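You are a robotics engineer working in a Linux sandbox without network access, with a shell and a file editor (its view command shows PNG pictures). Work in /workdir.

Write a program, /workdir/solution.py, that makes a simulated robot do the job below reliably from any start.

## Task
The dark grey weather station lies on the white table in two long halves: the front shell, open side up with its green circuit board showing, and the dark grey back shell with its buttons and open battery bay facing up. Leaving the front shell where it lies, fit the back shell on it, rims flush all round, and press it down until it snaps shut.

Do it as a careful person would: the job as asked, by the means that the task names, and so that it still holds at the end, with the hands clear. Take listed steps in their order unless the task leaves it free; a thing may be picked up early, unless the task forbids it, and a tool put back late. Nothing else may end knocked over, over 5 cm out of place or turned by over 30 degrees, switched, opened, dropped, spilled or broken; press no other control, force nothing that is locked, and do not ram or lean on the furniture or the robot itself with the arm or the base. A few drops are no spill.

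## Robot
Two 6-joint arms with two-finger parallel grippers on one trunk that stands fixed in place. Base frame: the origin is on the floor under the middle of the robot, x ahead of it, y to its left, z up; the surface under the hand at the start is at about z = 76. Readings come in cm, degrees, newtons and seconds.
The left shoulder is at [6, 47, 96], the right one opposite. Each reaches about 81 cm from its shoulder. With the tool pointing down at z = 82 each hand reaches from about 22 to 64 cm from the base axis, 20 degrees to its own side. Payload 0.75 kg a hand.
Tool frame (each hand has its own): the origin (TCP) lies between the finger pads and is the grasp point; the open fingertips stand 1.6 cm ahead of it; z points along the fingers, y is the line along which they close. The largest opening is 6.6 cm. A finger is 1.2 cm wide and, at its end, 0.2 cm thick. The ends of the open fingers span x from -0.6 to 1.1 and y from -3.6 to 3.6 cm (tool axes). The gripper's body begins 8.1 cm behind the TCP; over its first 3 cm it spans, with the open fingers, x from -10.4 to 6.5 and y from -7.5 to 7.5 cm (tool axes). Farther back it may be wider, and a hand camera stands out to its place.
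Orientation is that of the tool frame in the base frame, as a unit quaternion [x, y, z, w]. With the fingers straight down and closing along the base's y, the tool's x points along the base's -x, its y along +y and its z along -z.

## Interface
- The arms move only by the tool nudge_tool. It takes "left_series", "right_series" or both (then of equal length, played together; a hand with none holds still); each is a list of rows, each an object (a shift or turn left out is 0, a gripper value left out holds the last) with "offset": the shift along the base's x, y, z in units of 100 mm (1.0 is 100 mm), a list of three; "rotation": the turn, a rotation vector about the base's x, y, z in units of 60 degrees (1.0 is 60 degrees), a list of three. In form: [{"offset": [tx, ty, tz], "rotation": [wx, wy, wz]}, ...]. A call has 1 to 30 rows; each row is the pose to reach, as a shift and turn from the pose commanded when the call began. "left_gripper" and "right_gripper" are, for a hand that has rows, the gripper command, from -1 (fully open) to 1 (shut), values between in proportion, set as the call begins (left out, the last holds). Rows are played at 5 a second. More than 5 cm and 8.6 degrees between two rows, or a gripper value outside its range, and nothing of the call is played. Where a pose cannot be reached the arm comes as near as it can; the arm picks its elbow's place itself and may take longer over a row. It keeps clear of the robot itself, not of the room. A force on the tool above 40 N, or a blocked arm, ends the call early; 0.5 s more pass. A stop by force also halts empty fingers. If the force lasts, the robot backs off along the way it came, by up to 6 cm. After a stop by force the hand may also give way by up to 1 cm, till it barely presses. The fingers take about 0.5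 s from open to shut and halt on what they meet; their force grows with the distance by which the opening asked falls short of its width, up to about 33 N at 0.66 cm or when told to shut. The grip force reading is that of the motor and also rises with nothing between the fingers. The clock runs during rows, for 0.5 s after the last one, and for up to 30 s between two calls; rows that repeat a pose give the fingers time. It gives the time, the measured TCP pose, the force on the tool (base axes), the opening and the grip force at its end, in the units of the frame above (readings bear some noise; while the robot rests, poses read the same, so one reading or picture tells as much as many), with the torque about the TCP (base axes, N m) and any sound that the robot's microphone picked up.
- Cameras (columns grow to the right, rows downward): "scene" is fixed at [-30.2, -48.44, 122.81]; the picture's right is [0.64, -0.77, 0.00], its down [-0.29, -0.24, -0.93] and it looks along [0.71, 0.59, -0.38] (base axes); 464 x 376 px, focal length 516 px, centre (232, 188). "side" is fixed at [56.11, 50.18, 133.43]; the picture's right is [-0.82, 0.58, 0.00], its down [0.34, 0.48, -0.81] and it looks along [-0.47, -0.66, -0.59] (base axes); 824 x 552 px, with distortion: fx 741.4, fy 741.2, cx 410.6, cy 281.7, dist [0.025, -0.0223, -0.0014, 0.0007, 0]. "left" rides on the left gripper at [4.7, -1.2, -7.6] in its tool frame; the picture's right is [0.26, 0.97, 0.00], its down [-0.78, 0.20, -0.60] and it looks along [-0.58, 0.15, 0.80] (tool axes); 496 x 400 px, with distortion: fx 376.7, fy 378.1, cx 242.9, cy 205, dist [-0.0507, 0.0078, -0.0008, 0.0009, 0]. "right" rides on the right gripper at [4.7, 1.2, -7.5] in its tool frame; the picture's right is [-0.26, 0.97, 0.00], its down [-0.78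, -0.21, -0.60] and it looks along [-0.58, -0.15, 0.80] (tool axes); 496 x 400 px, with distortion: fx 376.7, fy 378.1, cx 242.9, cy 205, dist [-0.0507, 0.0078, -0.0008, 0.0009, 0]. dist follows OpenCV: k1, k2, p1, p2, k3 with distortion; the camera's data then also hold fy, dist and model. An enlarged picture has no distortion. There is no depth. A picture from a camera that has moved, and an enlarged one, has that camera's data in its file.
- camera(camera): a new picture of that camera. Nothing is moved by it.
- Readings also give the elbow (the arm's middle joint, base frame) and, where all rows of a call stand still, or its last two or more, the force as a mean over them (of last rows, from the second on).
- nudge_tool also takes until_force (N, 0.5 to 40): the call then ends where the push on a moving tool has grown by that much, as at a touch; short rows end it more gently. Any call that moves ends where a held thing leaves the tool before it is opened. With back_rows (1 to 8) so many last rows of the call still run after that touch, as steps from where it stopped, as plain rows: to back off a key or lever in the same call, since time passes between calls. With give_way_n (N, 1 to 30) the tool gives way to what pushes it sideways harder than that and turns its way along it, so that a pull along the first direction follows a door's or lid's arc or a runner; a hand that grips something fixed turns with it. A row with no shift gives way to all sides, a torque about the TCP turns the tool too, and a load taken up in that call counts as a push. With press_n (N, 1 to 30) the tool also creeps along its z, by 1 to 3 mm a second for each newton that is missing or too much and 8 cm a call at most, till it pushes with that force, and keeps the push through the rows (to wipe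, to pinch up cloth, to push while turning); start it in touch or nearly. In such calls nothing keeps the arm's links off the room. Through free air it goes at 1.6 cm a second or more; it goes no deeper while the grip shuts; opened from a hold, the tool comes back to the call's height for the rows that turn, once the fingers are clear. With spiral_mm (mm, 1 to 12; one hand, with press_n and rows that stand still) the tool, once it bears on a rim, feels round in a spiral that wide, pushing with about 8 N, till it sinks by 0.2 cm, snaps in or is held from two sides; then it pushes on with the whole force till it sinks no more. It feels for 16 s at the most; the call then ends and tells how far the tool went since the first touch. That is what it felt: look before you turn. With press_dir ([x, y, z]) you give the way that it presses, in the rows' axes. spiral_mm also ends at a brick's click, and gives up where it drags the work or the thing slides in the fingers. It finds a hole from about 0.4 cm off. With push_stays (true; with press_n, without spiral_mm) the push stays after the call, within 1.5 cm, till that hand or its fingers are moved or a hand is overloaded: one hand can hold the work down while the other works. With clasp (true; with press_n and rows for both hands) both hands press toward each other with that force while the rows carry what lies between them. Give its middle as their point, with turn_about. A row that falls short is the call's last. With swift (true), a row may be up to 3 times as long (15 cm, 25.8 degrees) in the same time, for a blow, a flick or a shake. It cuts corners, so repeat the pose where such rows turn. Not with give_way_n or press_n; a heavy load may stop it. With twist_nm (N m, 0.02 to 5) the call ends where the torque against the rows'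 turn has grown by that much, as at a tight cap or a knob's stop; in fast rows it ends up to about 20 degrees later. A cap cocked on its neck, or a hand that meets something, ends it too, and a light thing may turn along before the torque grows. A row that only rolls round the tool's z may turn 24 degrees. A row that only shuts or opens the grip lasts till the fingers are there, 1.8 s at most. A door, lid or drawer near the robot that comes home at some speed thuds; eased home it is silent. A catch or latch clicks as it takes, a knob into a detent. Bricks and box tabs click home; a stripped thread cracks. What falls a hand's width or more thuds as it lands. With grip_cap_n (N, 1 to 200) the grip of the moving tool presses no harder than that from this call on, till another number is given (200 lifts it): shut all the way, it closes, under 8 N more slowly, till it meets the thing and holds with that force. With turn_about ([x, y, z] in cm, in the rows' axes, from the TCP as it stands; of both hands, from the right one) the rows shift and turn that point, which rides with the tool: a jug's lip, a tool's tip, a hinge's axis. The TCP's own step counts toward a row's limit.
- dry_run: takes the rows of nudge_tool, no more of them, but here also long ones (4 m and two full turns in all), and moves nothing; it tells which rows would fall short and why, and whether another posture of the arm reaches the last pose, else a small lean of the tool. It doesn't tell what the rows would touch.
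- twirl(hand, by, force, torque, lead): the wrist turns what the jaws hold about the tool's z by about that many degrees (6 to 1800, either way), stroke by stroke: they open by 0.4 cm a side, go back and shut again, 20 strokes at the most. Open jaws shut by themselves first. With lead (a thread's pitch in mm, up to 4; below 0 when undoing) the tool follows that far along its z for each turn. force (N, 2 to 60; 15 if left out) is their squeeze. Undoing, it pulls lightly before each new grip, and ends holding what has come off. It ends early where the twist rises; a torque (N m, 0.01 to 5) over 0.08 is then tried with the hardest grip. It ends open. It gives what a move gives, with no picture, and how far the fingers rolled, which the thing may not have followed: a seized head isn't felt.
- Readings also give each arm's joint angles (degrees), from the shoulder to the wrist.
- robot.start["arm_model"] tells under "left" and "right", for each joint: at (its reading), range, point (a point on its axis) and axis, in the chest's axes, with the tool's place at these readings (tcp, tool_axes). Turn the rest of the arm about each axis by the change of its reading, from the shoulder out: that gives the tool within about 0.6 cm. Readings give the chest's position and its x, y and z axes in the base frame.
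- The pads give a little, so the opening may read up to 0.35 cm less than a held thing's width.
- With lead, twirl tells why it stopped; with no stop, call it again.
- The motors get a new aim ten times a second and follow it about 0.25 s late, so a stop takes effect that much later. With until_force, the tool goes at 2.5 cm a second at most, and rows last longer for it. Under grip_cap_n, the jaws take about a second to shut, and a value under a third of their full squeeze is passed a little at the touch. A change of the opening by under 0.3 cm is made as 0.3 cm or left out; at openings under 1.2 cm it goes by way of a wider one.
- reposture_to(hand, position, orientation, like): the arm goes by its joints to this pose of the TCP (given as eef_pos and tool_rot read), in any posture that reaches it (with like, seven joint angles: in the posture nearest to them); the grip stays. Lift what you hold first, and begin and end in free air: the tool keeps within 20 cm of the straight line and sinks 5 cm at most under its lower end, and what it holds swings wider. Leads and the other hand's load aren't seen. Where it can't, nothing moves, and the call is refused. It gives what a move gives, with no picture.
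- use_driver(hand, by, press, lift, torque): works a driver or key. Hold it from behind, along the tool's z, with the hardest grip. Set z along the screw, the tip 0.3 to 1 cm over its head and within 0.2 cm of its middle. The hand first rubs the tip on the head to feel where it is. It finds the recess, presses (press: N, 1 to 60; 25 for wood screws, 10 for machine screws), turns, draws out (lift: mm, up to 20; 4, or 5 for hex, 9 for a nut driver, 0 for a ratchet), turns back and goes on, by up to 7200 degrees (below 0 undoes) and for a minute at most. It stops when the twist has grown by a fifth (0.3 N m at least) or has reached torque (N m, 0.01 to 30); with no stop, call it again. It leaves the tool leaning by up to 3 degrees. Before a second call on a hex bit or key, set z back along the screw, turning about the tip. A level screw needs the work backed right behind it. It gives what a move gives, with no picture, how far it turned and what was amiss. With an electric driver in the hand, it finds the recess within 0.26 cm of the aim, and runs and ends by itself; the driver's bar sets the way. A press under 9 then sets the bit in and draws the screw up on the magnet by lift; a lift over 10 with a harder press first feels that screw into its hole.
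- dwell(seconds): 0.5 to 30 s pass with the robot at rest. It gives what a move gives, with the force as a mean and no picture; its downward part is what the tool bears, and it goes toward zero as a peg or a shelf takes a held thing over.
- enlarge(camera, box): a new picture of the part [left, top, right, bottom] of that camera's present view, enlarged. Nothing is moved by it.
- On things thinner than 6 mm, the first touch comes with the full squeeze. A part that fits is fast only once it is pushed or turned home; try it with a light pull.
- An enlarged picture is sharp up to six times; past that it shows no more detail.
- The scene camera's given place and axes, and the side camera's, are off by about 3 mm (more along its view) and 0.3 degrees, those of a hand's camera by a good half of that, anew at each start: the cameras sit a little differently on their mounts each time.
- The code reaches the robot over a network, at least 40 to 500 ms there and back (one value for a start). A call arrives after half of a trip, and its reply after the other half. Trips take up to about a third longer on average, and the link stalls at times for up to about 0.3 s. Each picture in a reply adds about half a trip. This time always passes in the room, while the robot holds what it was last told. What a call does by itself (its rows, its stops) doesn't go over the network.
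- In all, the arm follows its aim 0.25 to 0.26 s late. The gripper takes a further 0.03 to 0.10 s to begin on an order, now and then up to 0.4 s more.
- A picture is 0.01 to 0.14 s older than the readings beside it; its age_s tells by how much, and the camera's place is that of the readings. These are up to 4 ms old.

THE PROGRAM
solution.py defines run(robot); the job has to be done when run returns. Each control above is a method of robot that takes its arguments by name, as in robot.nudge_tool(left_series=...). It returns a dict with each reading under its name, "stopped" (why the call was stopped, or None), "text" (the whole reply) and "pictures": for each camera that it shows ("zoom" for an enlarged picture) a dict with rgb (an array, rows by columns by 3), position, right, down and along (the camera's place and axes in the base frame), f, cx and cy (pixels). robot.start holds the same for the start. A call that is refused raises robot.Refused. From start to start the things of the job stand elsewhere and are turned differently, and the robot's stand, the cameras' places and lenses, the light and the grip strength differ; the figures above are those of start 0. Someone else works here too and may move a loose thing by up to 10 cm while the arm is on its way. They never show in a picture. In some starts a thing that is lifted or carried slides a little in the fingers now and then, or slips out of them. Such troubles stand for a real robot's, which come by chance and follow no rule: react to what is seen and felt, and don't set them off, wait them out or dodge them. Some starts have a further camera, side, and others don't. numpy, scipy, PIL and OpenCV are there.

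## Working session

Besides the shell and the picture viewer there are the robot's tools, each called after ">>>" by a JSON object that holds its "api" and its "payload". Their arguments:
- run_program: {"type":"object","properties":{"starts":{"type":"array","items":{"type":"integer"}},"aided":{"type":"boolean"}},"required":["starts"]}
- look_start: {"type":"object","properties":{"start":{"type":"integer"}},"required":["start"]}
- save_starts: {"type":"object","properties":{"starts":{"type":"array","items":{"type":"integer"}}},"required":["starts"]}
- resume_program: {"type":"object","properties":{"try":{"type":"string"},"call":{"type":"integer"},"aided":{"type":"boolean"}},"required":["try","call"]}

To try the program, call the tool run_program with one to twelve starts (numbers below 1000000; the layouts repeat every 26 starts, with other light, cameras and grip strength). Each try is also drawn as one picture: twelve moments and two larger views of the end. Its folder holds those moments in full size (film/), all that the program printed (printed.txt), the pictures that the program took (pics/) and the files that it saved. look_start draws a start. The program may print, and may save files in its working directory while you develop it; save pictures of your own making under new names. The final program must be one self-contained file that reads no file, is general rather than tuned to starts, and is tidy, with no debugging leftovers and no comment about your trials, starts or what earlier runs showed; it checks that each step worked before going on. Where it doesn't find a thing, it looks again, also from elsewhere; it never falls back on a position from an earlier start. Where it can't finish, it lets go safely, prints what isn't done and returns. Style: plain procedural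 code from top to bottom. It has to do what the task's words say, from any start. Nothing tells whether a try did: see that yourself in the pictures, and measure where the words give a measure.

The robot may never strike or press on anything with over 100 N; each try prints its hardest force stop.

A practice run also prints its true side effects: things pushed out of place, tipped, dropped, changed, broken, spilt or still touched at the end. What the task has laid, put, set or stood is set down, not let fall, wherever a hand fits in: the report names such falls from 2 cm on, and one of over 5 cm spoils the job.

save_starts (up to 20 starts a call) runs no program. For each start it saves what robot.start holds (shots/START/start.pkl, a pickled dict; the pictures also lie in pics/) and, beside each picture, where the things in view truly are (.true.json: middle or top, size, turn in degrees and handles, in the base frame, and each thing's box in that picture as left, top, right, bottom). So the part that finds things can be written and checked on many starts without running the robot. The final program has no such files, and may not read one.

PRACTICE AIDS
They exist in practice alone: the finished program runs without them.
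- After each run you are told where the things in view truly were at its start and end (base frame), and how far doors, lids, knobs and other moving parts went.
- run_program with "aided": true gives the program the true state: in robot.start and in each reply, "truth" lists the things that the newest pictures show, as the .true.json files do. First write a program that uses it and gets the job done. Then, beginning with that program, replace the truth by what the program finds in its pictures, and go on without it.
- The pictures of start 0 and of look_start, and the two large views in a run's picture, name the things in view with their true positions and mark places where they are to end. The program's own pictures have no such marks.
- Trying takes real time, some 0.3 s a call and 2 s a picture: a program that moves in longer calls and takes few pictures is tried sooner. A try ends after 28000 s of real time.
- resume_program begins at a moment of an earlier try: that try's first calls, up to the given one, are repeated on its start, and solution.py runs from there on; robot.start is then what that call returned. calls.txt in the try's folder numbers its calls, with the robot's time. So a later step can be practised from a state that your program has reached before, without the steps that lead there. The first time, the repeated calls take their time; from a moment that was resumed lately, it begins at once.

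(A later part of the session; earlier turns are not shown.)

View /workdir/m_scene.png

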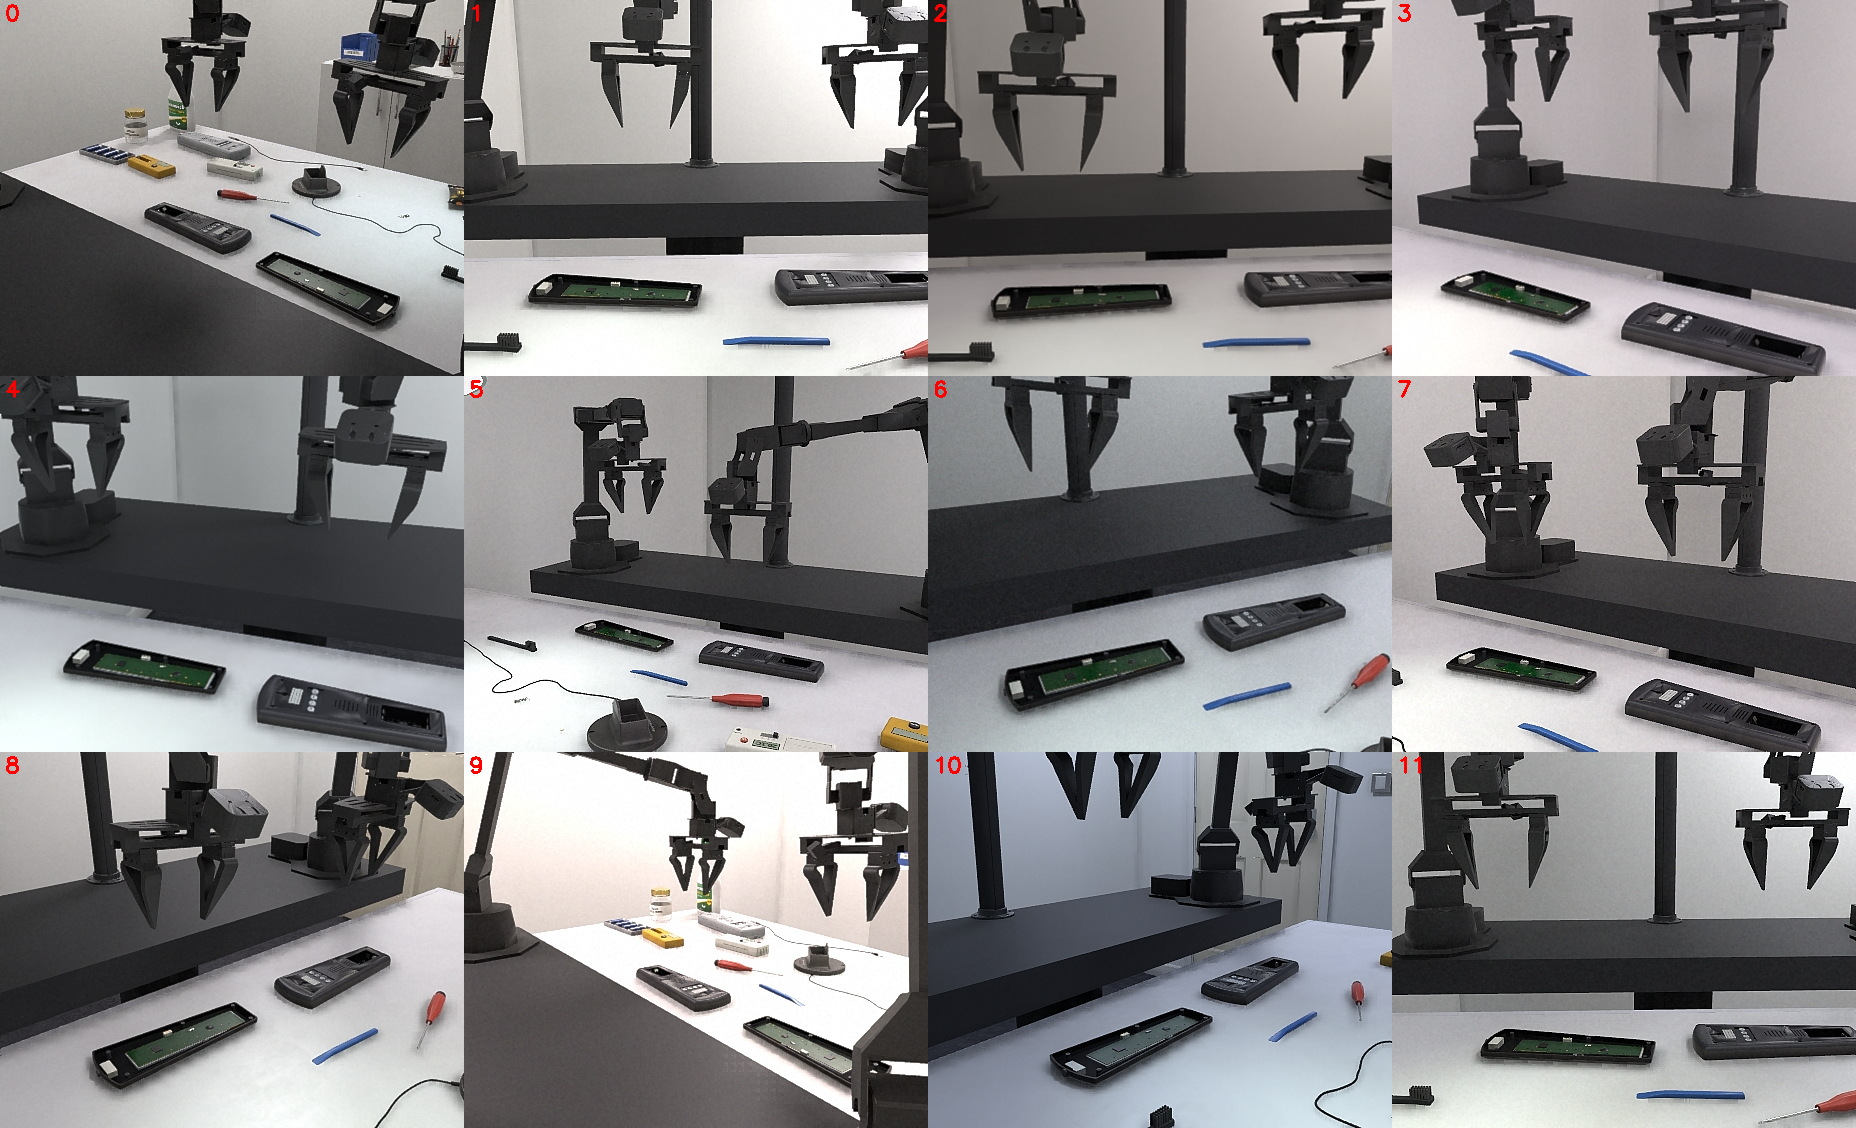

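View /workdir/m_side.png

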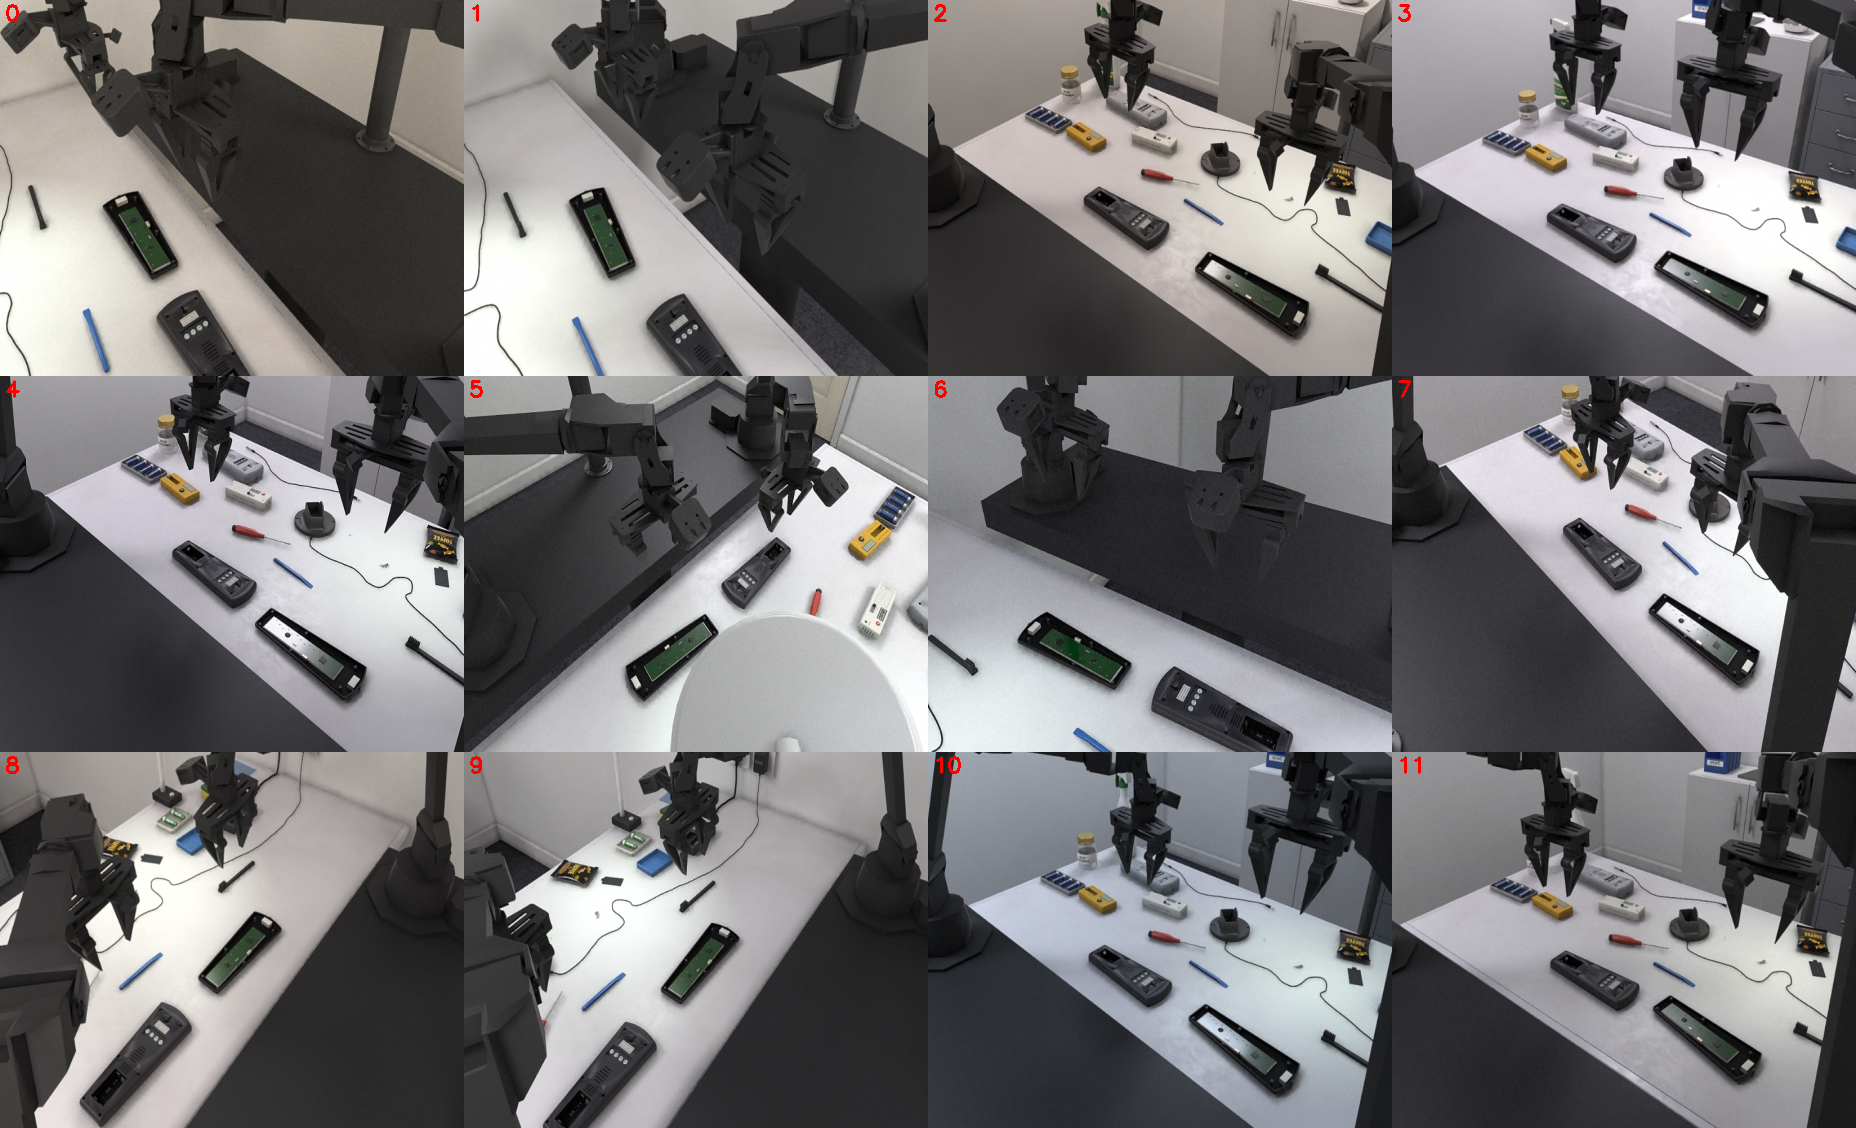

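```bash
mkdir -p /workdir/dev; cd /workdir; cat > dev/base.py <<'E'
import numpy as np, cv2, pickle, time
from scipy.spatial.transform import Rotation as Rot

DOWN = np.array([[-1., 0, 0], [0, 1, 0], [0, 0, -1]])
def rv(v): return Rot.from_rotvec(np.radians(np.array(v, float))).as_matrix()
class Arm: pass
S = {}
def init(robot):
    S['robot'] = robot; S['last'] = robot.start; S['log'] = []; S['n'] = 0
    for h in ('left', 'right'):
        S[h] = [np.array(robot.start[h + '_eef_pos'], float), Rot.from_quat(robot.start[h + '_tool_rot']).as_matrix()]
def pose(h, r=None):
    r = r or S['last']
    return np.array(r[h + '_eef_pos'], float), Rot.from_quat(r[h + '_tool_rot']).as_matrix()
def go(h, p, R, step=2.5, astep=7, hold=1, **kw):
    p = np.array(p, float); p0, R0 = S[h]
    d = p - p0; w = np.degrees(Rot.from_matrix(R @ R0.T).as_rotvec())
    n = int(max(1, np.ceil(np.linalg.norm(d) / step), np.ceil(np.linalg.norm(w) / astep)))
    if n + hold > 30:
        go(h, p0 + d / 2, rv(w / 2) @ R0, step, astep, 0, **kw); return go(h, p, R, step, astep, hold, **kw)
    rows = [dict(offset=(d * min(1, i / n) / 10).tolist(), rotation=(w * min(1, i / n) / 60).tolist()) for i in range(1, n + 1 + hold)]
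    r = S['robot'].nudge_tool(**{h + '_series': rows}, **kw)
    S['last'] = r; S[h] = [p, R]
    q, Q = pose(h)
    print('go', h, p.round(2), 'err', (q - p).round(2), np.degrees(Rot.from_matrix(Q @ R.T).as_rotvec()).round(1), 'F', r[h + '_force'], 'w', r[h + '_grip_width'], r['stopped'], list(r.get('pictures', {})))
    return r
def keep(name, r):
    pickle.dump(r, open(name + '.pkl', 'wb'))
def shot(cam, name, box=None):
    r = S['robot'].camera(camera=cam) if box is None else S['robot'].enlarge(camera=cam, box=[int(b) for b in box])
    keep(name, r)
    for k, p in r['pictures'].items(): print(name, k, p['rgb'].shape, {a: b for a, b in p.items() if a != 'rgb'})
    return r
E
cat > dev/e1.py <<'E'
def run(robot):
    init(robot)
    r = shot('side', 'side_front', [170, 270, 330, 420]); print(r['text'])
    shot('side', 'side_back', [270, 410, 460, 552])
    shot('scene', 'scene_back', [140, 190, 260, 260])
    shot('scene', 'scene_front', [250, 240, 410, 335])
    r = go('right', [36, -30, 100], DOWN); print(r['text'])
    R = rv([0, 30, 0]) @ DOWN
    go('left', [33, 15, 96], R)
    shot('left', 'l1'); shot('left', 'l1z', [0, 0, 496, 400]); shot('left', 'l1z2', [124, 100, 372, 300])
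    go('right', [32, -15, 96], R)
    shot('right', 'r1'); shot('right', 'r1z', [0, 0, 496, 400])
    R = rv([0, 0, -90]) @ DOWN
    go('right', [36, -30, 100], DOWN)
    go('left', [35, 27, 92], R)
    shot('left', 'l2'); shot('left', 'l2z', [124, 50, 372, 250])
    go('left', [35, 24, 84], R)
    shot('left', 'l3'); shot('left', 'l3z', [124, 0, 372, 200])
E
cat dev/base.py dev/e1.py > solution.py
```

```text
(no output)
```

>>> {"api": "run_program", "payload": {"starts": [0], "aided": true}}

```text
start 0: the program ran to its end; ended at 20 s after 19 calls; force stops 0; side effects: none; picture: runs/003_start0/film.png
truly, at the start (base frame, cm): grey station front shell middle [33.2, -14.9, 76.7], turned -92.0 degrees; grey station alarm button middle [33.2, 10.5, 77.8], slid to -0.0 (shut 0.0, open 0.1); grey station hour button middle [34.4, 10.5, 77.8], slid to -0.0 (shut 0.0, open 0.1); grey station unit button middle [35.6, 10.5, 77.8], slid to -0.0 (shut 0.0, open 0.1); grey station channel button middle [36.8, 10.5, 77.7], slid to -0.0 (shut 0.0, open 0.1); grey station talk button middle [32.8, -26.7, 76.8], slid to -0.0 (shut 0.0, open 0.1); grey station back shell middle [35.0, 15.0, 77.0], turned -90.0 degrees; grey station second battery slot spring middle [34.3, 19.4, 77.0], slid to -0.0 (shut 0.0, open 0.2); grey station first battery slot spring middle [35.8, 24.3, 77.0], slid to -0.0 (shut 0.0, open 0.2); circuit brush middle [48.8, -35.3, 76.9], turned 86.0 degrees; plastic pry tool middle [48.8, 0.9, 76.3], turned -94.0 degrees; cross-head screwdriver middle [53.0, 14.5, 76.9], turned -70.0 degrees; stand cord middle [56.6, -40.8, 76.5]; sensor channel switch middle [62.4, 27.4, 78.9], slid to 0.0 (shut 0.0, open 1.6); sensor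 send button middle [65.2, 24.1, 78.7], slid to -0.0 (shut 0.0, open 0.1); weather station stand middle [67.8, 7.4, 78.9], turned -134.0 degrees
truly, at the end (base frame, cm): grey station front shell middle [33.2, -14.9, 76.7], turned -92.0 degrees; grey station first battery slot spring middle [35.8, 24.3, 77.0], slid to -0.0 (shut 0.0, open 0.2); grey station second battery slot spring middle [34.3, 19.4, 77.0], slid to -0.0 (shut 0.0, open 0.2); grey station back shell middle [35.0, 15.0, 77.0], turned -90.0 degrees; grey station hour button middle [34.4, 10.5, 77.8], slid to -0.0 (shut 0.0, open 0.1); grey station unit button middle [35.6, 10.5, 77.8], slid to -0.0 (shut 0.0, open 0.1); grey station alarm button middle [33.2, 10.5, 77.8], slid to -0.0 (shut 0.0, open 0.1); grey station channel button middle [36.8, 10.5, 77.7], slid to -0.0 (shut 0.0, open 0.1); cross-head screwdriver middle [53.0, 14.5, 76.9], turned -70.0 degrees; circuit brush middle [48.8, -35.3, 76.9], turned 86.0 degrees; plastic pry tool middle [48.8, 0.9, 76.3], turned -94.0 degrees; battery tester middle [52.0, 46.5, 77.1], turned -96.0 degrees; sensor cover middle [63.0, 32.1, 78.6], turned -82.0 degrees; outdoor sensor middle [63.5, 28.5, 77.3], turned -82.0 degrees; stand cord middle [56.6, -40.8, 76.5]; weather station stand middle [67.8, 7.4, 78.9], turned -134.0 degrees
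truly, parts that move: grey station alarm button slides from 0 (shut) to 1 (open) mm: -0 at the start, -0 to -0 on the way, -0 at the end; grey station hour button slides from 0 (shut) to 1 (open) mm: -0 at the start, -0 to -0 on the way, -0 at the end; grey station unit button slides from 0 (shut) to 1 (open) mm: -0 at the start, -0 to -0 on the way, -0 at the end; grey station channel button slides from 0 (shut) to 1 (open) mm: -0 at the start, -0 to -0 on the way, -0 at the end; grey station talk button slides from 0 (shut) to 1 (open) mm: -0 at the start, -0 to -0 on the way, -0 at the end; grey station second battery slot spring slides from 0 (shut) to 2 (open) mm: -0 at the start, -0 to -0 on the way, -0 at the end; grey station first battery slot spring slides from 0 (shut) to 2 (open) mm: -0 at the start, -0 to -0 on the way, -0 at the end; sensor channel switch slides from 0 (shut) to 16 (open) mm: 0 at the start, 0 to 0 on the way, 0 at the end
 'cx': 243.3, 'cy': 201.6, 'age_s': 0.109}
l1z2 zoom (394, 496, 3) {'position': array([ 32.72,  13.93, 105.6 ]), 'right': array([-0.2346,  0.9654,  0.1141]), 'down': array([0.9658, 0.2181, 0.1406]), 'along': array([ 0.1109,  0.1432, -0.9835]), 'f': 738.7, 'cx': 238.0, 'cy': 206.7, 'age_s': 0.116}
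go right [ 32. -15.  96.] err [ 0.02 -0.27  0.24] [-0.2 -0.7 -0.3] F [-13.0, -12.3, -3.4] w 6.6 None []
r1 right (400, 496, 3) {'position': array([ 31.58, -13.92, 105.2 ]), 'right': array([ 0.2276,  0.9651, -0.1296]), 'down': array([ 0.9676, -0.2093,  0.141 ]), 'along': array([ 0.1089, -0.1574, -0.9815]), 'f': 376.7, 'cx': 242.9, 'cy': 205.0, 'fy': 378.1, 'dist': array([-0.0507,  0.0078, -0.0008,  0.0009,  0.    ]), 'model': 'radial', 'age_s': 0.111}
r1z zoom (394, 496, 3) {'position': array([ 31.58, -13.91, 105.2 ]), 'right': array([ 0.2275,  0.9651, -0.1294]), 'down': array([ 0.9676, -0.2093,  0.141 ]), 'along': array([ 0.1091, -0.1572, -0.9815]), 'f': 359.8, 'cx': 243.3, 'cy': 201.6, 'age_s': 0.103}
go right [ 36. -30. 100.] err [ 0.14  0.13 -0.22] [-0.1  0.7  0.2] F [10.8, 7.8, 0.8] w 6.6 None []
go left [35. 27. 92.] err [-0.16  0.12 -0.09] [0.6 2.7 0.4] F [12.9, -9.7, -0.1] w 6.6 None []
l2 left (400, 496, 3) {'position': array([34.01, 31.83, 99.64]), 'right': array([ 0.964 ,  0.2624, -0.0446]), 'down': array([ 0.2391, -0.78  ,  0.5783]), 'along': array([ 0.1169, -0.5681, -0.8146]), 'f': 376.7, 'cx': 242.9, 'cy': 205.0, 'fy': 378.1, 'dist': array([-0.0507,  0.0078, -0.0008,  0.0009,  0.    ]), 'model': 'radial', 'age_s': 0.114}
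l2z zoom (394, 496, 3) {'position': array([34.01, 31.84, 99.64]), 'right': array([ 0.964 ,  0.2625, -0.0446]), 'down': array([ 0.2391, -0.78  ,  0.5783]), 'along': array([ 0.117 , -0.5681, -0.8146]), 'f': 736.8, 'cx': 238.0, 'cy': 305.8, 'age_s': 0.114}
go left [35. 24. 84.] err [0.06 0.1  1.  ] [-0.3  1.1 -0.3] F [2.3, -1.4, 5.9] w 6.6 None []
l3 left (400, 496, 3) {'position': array([34.05, 28.99, 92.59]), 'right': array([ 0.9677,  0.251 , -0.0224]), 'down': array([ 0.2141, -0.7723,  0.598 ]), 'along': array([ 0.1328, -0.5836, -0.8012]), 'f': 376.7, 'cx': 242.9, 'cy': 205.0, 'fy': 378.1, 'dist': array([-0.0507,  0.0078, -0.0008,  0.0009,  0.    ]), 'model': 'radial', 'age_s': 0.121}
l3z zoom (394, 496, 3) {'position': array([34.04, 28.99, 92.59]), 'right': array([ 0.9677,  0.251 , -0.0226]), 'down': array([ 0.2142, -0.7724,  0.5979]), 'along': array([ 0.1326, -0.5835, -0.8013]), 'f': 731.3, 'cx': 238.1, 'cy': 403.8, 'age_s': 0.131}
```

```bash
cd /workdir; ls runs/003_start0 runs/003_start0/pics; head -70 runs/003_start0/printed.txt | cut -c1-260; cat runs/003_start0/calls.txt | cut -c1-200
cat > dev/show.py <<'E'
import sys,pickle,numpy as np,cv2
# usage: show.py out cols scale gamma files...
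out,cols,sc,g=sys.argv[1],int(sys.argv[2]),float(sys.argv[3]),float(sys.argv[4])
ims=[]
for f in sys.argv[5:]:
    if f.endswith('.pkl'):
        d=pickle.load(open(f,'rb')); im=list(d['pictures'].values())[0]['rgb'][:,:,::-1]
    else: im=cv2.imread(f)
    im=(255*(im/255.)**g).astype(np.uint8)
    im=cv2.resize(im,None,fx=sc,fy=sc,interpolation=cv2.INTER_CUBIC if sc>1 else cv2.INTER_AREA)
    cv2.putText(im,'/'.join(f.split('/')[-2:])[-34:],(5,15),0,0.5,(0,0,255),1); ims.append(im)
H=max(i.shape[0] for i in ims);W=max(i.shape[1] for i in ims)
ims=[np.pad(i,((0,H-i.shape[0]),(0,W-i.shape[1]),(0,0))) for i in ims]
while len(ims)%cols: ims.append(ims[0]*0)
cv2.imwrite(out,np.vstack([np.hstack(ims[i:i+cols]) for i in range(0,len(ims),cols)]))
E
R=runs/003_start0; python3 dev/show.py v1.png 2 1.2 0.6 $R/side_front.pkl $R/side_back.pkl $R/scene_front.pkl $R/scene_back.pkl;  python3 dev/show.py v2.png 3 1.3 0.6 $R/l1.pkl $R/l1z2.pkl $R/r1.pkl $R/l2.pkl $R/l2z.pkl $R/l3.pkl
```

```text
runs/003_start0:
calls.txt
film
film.png
l1.pkl
l1z.pkl
l1z2.pkl
l2.pkl
l2z.pkl
l3.pkl
l3z.pkl
pics
printed.txt
r1.pkl
r1z.pkl
scene_back.pkl
scene_front.pkl
side_back.pkl
side_front.pkl
solution.py

runs/003_start0/pics:
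000_left.json
000_left.png
000_right.json
000_right.png
000_scene.json
000_scene.png
000_side.json
000_side.png
001_zoom.json
001_zoom.png
002_zoom.json
002_zoom.png
003_zoom.json
003_zoom.png
004_zoom.json
004_zoom.png
008_left.json
008_left.png
009_zoom.json
009_zoom.png
010_zoom.json
010_zoom.png
012_right.json
012_right.png
013_zoom.json
013_zoom.png
017_left.json
017_left.png
018_zoom.json
018_zoom.png
021_left.json
021_left.png
022_zoom.json
022_zoom.png
side_front zoom (549, 824, 3) {'position': array([ 56.11,  50.18, 133.43]), 'right': array([-0.8169,  0.5767,  0.    ]), 'down': array([ 0.3386,  0.4796, -0.8095]), 'along': array([-0.4669, -0.6613, -0.5871]), 'f': 2714.6, 'cx': 999.3, 'cy': 42.6, 'age_s': 0.1
3.66 times; it has an f, cx and cy of its own
side_back zoom (549, 824, 3) {'position': array([ 56.11,  50.18, 133.43]), 'right': array([-0.8169,  0.5767,  0.    ]), 'down': array([ 0.3386,  0.4796, -0.8095]), 'along': array([-0.4669, -0.6613, -0.5871]), 'f': 2874.0, 'cx': 588.7, 'cy': -497.5, 'age_s': 0.
scene_back zoom (376, 464, 3) {'position': array([-30.2 , -48.44, 122.81]), 'right': array([ 0.6377, -0.7703,  0.    ]), 'down': array([-0.2924, -0.242 , -0.9252]), 'along': array([ 0.7127,  0.59  , -0.3796]), 'f': 1997.2, 'cx': 355.7, 'cy': 44.9, 'age_s': 0.1
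scene_front zoom (376, 464, 3) {'position': array([-30.2 , -48.44, 122.81]), 'right': array([ 0.6377, -0.7703,  0.    ]), 'down': array([-0.2924, -0.242 , -0.9252]), 'along': array([ 0.7127,  0.59  , -0.3796]), 'f': 1497.9, 'cx': -52.2, 'cy': -100.6, 'age_s': 
go right [ 36. -30. 100.] err [ 0.18  0.14 -0.34] [-0.3  0.8  0. ] F [12.2, 7.1, 3.1] w 6.6 None []
t: 3.9
left_eef_pos: [33.77, 10.81, 102.44]
left_tool_rot: [0.001, 1.0, 0.005, -0.003]
left_force: [1.7, -1.5, 1.2]
left_ft_torque: [0.01, 0.07, 0.0]
left_grip_width: 6.6
left_gripper_force: 0.1
left_joint angles: [52.5, 20.0, 0.0, 69.6, -0.1, 91.1, 52.4]
left_elbow: [15.61, 34.41, 122.21]
right_eef_pos: [36.18, -29.86, 99.66]
right_tool_rot: [0.0, 1.0, -0.003, -0.007]
right_force: [12.2, 7.1, 3.1]
right_ft_torque: [-0.29, 0.24, -0.02]
right_grip_width: 6.6
right_gripper_force: 0.0
right_joint angles: [29.6, -0.5, 0.0, 102.8, 0.0, 78.6, 29.6]
right_elbow: [11.0, -44.21, 126.0]
right joints allow a turn about the tool's z of: [140.0, -200.0]
chest position: [0.01, 0.02, 95.99]
chest axes: [[1.0, 0.0, 0.0], [0.0, 1.0, 0.0], [0.0, 0.0, 1.0]]
go left [33. 15. 96.] err [ 0.05 -0.04  0.71] [-0.5 -1.1  0.6] F [-1.1, -0.3, 2.9] w 6.6 None []
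l1 left (400, 496, 3) {'position': array([ 32.72,  13.92, 105.62]), 'right': array([-0.2346,  0.9654,  0.1134]), 'down': array([0.9657, 0.2181, 0.1413]), 'along': array([ 0.1117,  0.1427, -0.9835]), 'f': 376.7, 'cx': 242.9, 'cy': 205.0, 'fy': 378.1, 'dist': ar
l1z zoom (394, 496, 3) {'position': array([ 32.72,  13.93, 105.61]), 'right': array([-0.2346,  0.9654,  0.1138]), 'down': array([0.9657, 0.2181, 0.1409]), 'along': array([ 0.1113,  0.143 , -0.9835]), 'f': 359.8, 'cx': 243.3, 'cy': 201.6, 'age_s': 0.109}
l1z2 zoom (394, 496, 3) {'position': array([ 32.72,  13.93, 105.6 ]), 'right': array([-0.2346,  0.9654,  0.1141]), 'down': array([0.9658, 0.2181, 0.1406]), 'along': array([ 0.1109,  0.1432, -0.9835]), 'f': 738.7, 'cx': 238.0, 'cy': 206.7, 'age_s': 0.116}
go right [ 32. -15.  96.] err [ 0.02 -0.27  0.24] [-0.2 -0.7 -0.3] F [-13.0, -12.3, -3.4] w 6.6 None []
r1 right (400, 496, 3) {'position': array([ 31.58, -13.92, 105.2 ]), 'right': array([ 0.2276,  0.9651, -0.1296]), 'down': array([ 0.9676, -0.2093,  0.141 ]), 'along': array([ 0.1089, -0.1574, -0.9815]), 'f': 376.7, 'cx': 242.9, 'cy': 205.0, 'fy': 378.1, 'dist'
r1z zoom (394, 496, 3) {'position': array([ 31.58, -13.91, 105.2 ]), 'right': array([ 0.2275,  0.9651, -0.1294]), 'down': array([ 0.9676, -0.2093,  0.141 ]), 'along': array([ 0.1091, -0.1572, -0.9815]), 'f': 359.8, 'cx': 243.3, 'cy': 201.6, 'age_s': 0.103}
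go right [ 36. -30. 100.] err [ 0.14  0.13 -0.22] [-0.1  0.7  0.2] F [10.8, 7.8, 0.8] w 6.6 None []
go left [35. 27. 92.] err [-0.16  0.12 -0.09] [0.6 2.7 0.4] F [12.9, -9.7, -0.1] w 6.6 None []
l2 left (400, 496, 3) {'position': array([34.01, 31.83, 99.64]), 'right': array([ 0.964 ,  0.2624, -0.0446]), 'down': array([ 0.2391, -0.78  ,  0.5783]), 'along': array([ 0.1169, -0.5681, -0.8146]), 'f': 376.7, 'cx': 242.9, 'cy': 205.0, 'fy': 378.1, 'dist': ar
l2z zoom (394, 496, 3) {'position': array([34.01, 31.84, 99.64]), 'right': array([ 0.964 ,  0.2625, -0.0446]), 'down': array([ 0.2391, -0.78  ,  0.5783]), 'along': array([ 0.117 , -0.5681, -0.8146]), 'f': 736.8, 'cx': 238.0, 'cy': 305.8, 'age_s': 0.114}
go left [35. 24. 84.] err [0.06 0.1  1.  ] [-0.3  1.1 -0.3] F [2.3, -1.4, 5.9] w 6.6 None []
l3 left (400, 496, 3) {'position': array([34.05, 28.99, 92.59]), 'right': array([ 0.9677,  0.251 , -0.0224]), 'down': array([ 0.2141, -0.7723,  0.598 ]), 'along': array([ 0.1328, -0.5836, -0.8012]), 'f': 376.7, 'cx': 242.9, 'cy': 205.0, 'fy': 378.1, 'dist': ar
l3z zoom (394, 496, 3) {'position': array([34.04, 28.99, 92.59]), 'right': array([ 0.9677,  0.251 , -0.0226]), 'down': array([ 0.2142, -0.7724,  0.5979]), 'along': array([ 0.1326, -0.5835, -0.8013]), 'f': 731.3, 'cx': 238.1, 'cy': 403.8, 'age_s': 0.131}
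1 0.2 s enlarge
2 0.9 s enlarge
3 1.3 s enlarge
4 1.7 s enlarge
5 3.9 s nudge_tool
6 5.9 s nudge_tool
7 6.2 s camera
8 6.6 s enlarge
9 7.1 s enlarge
10 9.6 s nudge_tool
11 9.9 s camera
12 10.3 s enlarge
13 12.9 s nudge_tool
14 16.6 s nudge_tool
15 16.9 s camera
16 17.3 s enlarge
17 19.2 s nudge_tool
18 19.5 s camera
19 19.9 s enlarge
```

View /workdir/v1.png

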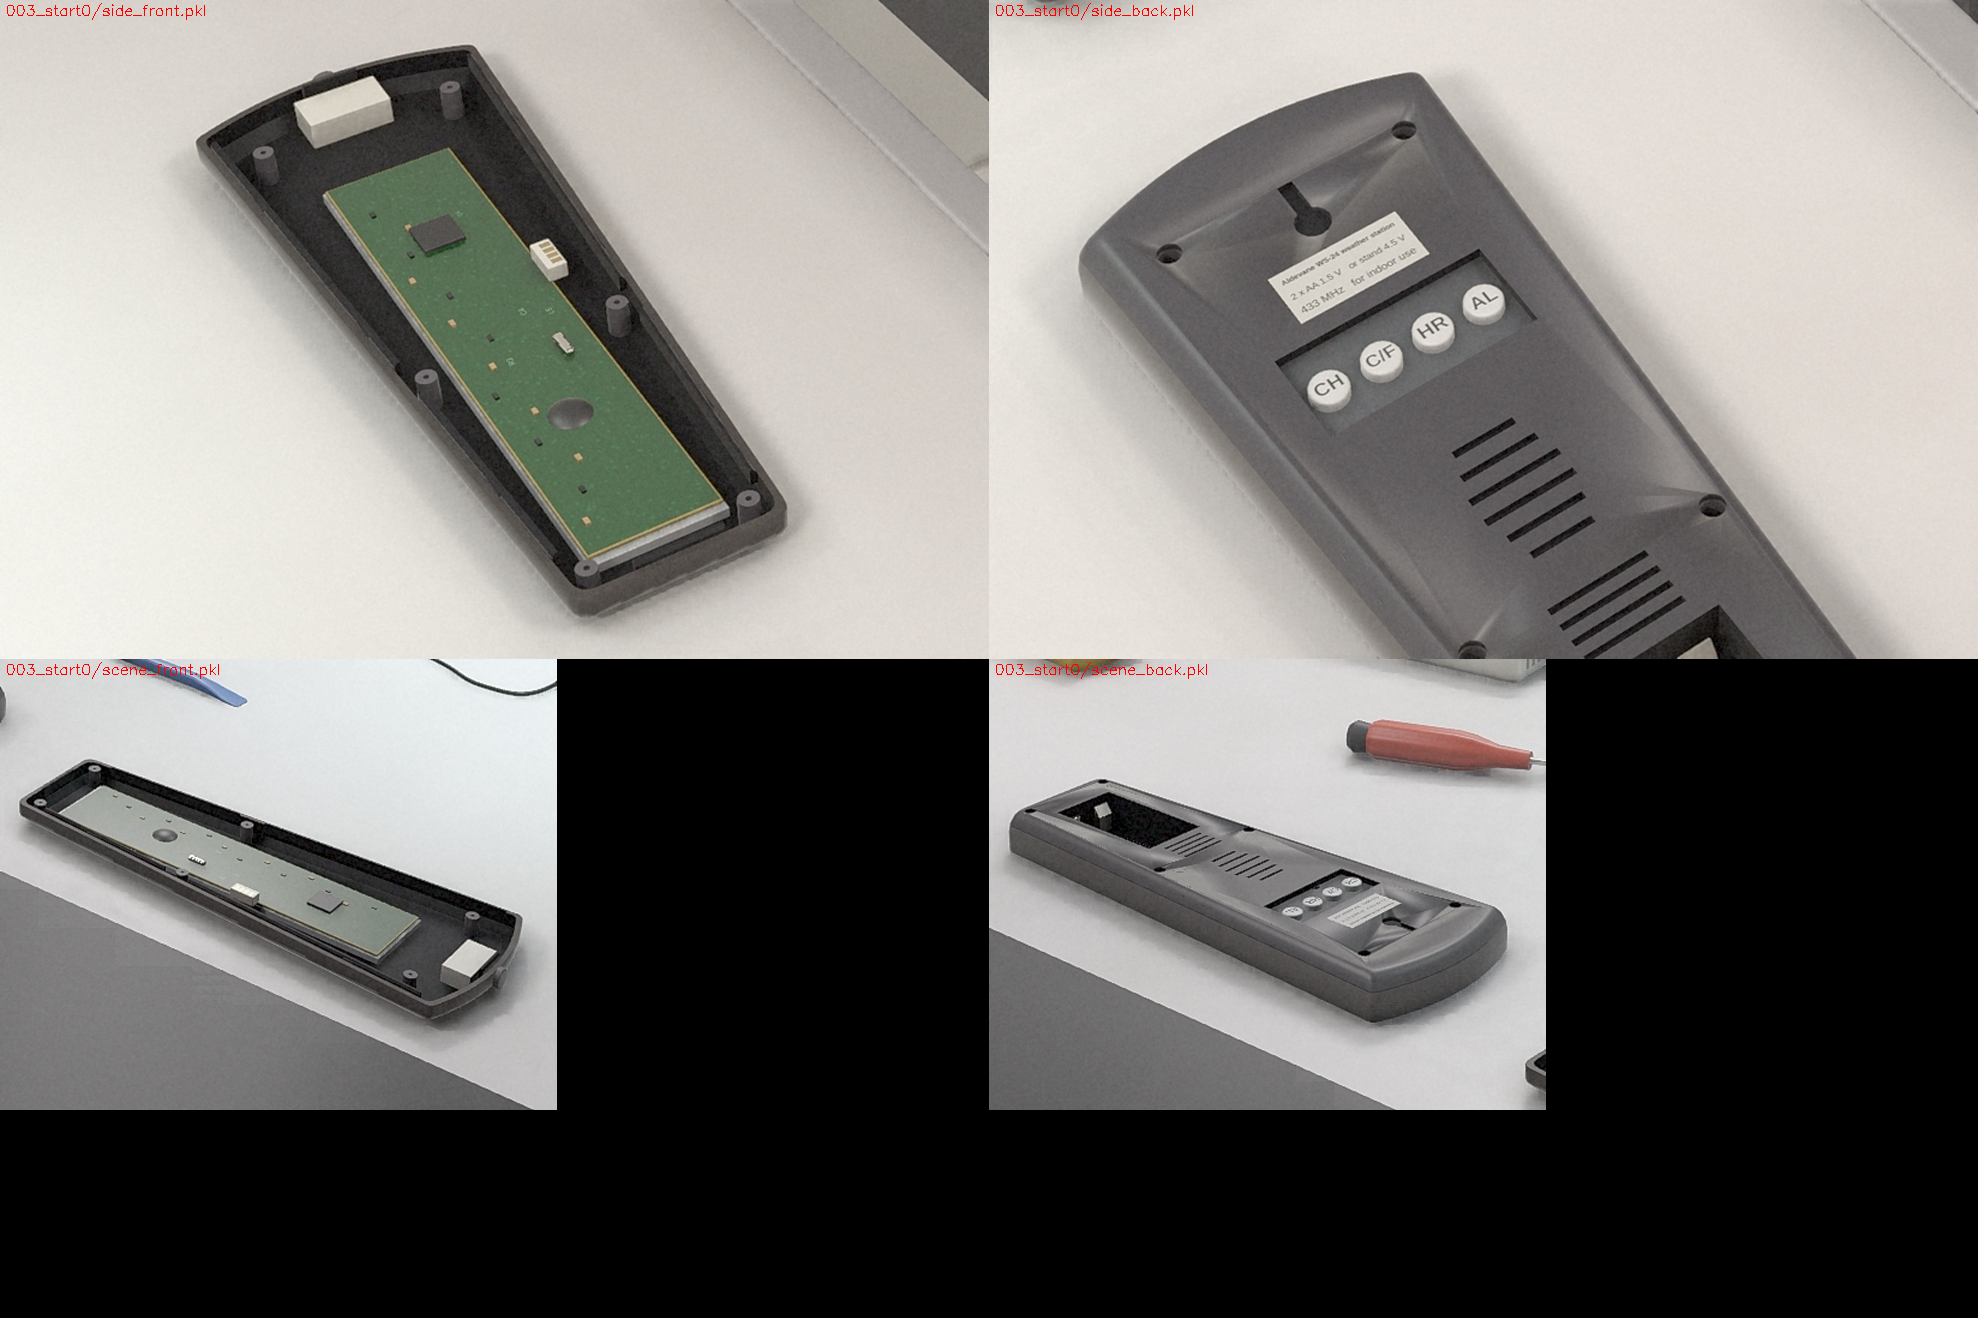

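View /workdir/v2.png

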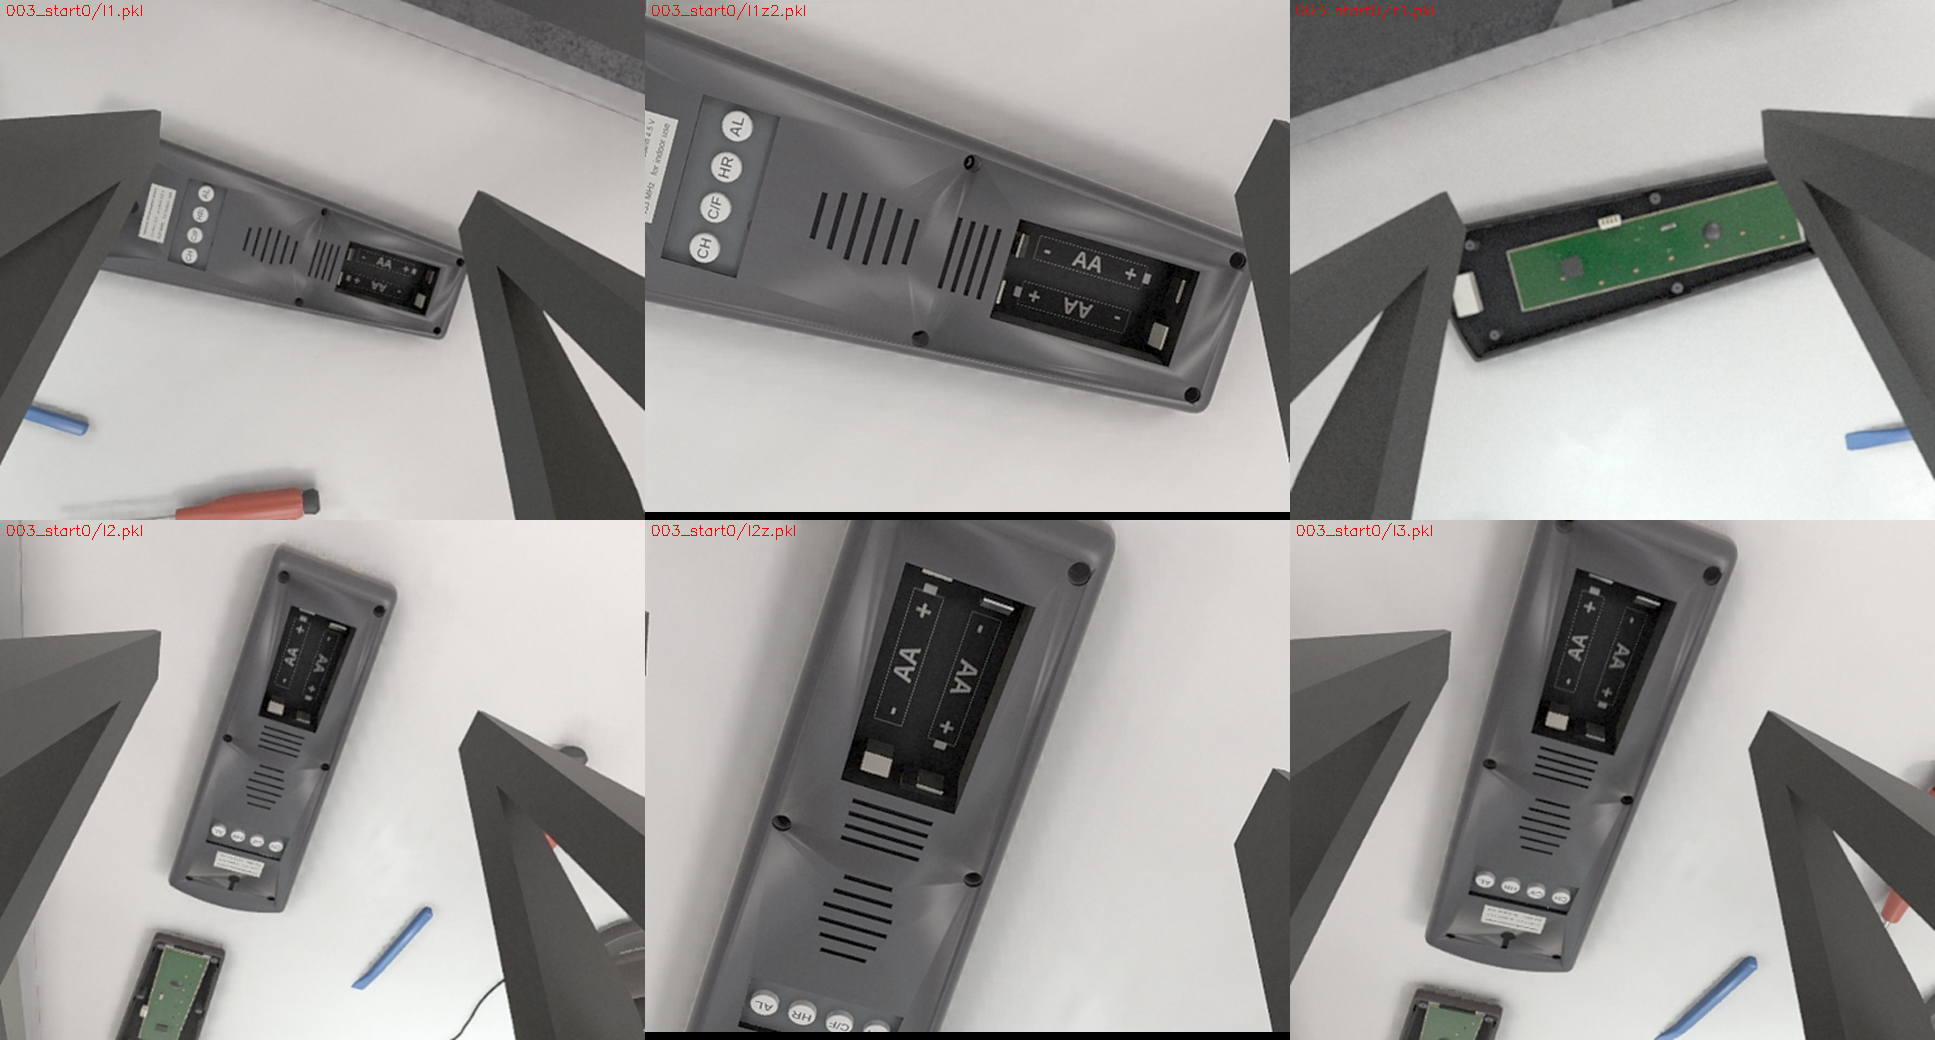

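```bash
cd /workdir; cat > dev/e2.py <<'E'
def proj(p, X):
    d = np.atleast_2d(X) - p['position']
    c = np.stack([d @ p['right'], d @ p['down'], d @ p['along']], 1)
    return c[:, :2] / c[:, 2:] * p['f'] + [p['cx'], p['cy']]
def run(robot):
    init(robot)
    th = {t['name']: t for t in robot.start['truth']} if isinstance(robot.start['truth'], list) else None
    print(type(robot.start['truth']))
    go('left', [30, 45, 105], DOWN, step=4); go('right', [30, -48, 105], DOWN, step=4)
    for nm in ('front', 'back'):
        t = th['grey station %s shell' % nm]
        Rz = rv([0, 0, t['yaw']])
        for cam in ('side', 'scene'):
            p = robot.start['pictures'][cam]; H, W = p['rgb'].shape[:2]
            X = np.array([[a, b, c] for a in (-12.5, 12.5) for b in (-5, 5) for c in (-1, 1)]) @ Rz.T + t['centre']
            u = proj(p, X); lo = np.maximum(u.min(0), 0); hi = np.minimum(u.max(0), [W, H])
            if (hi - lo).min() > 20:
                shot(cam, nm + '_' + cam, [*lo, *hi])
E
cat dev/base.py dev/e2.py > solution.py
```

```text
(no output)
```

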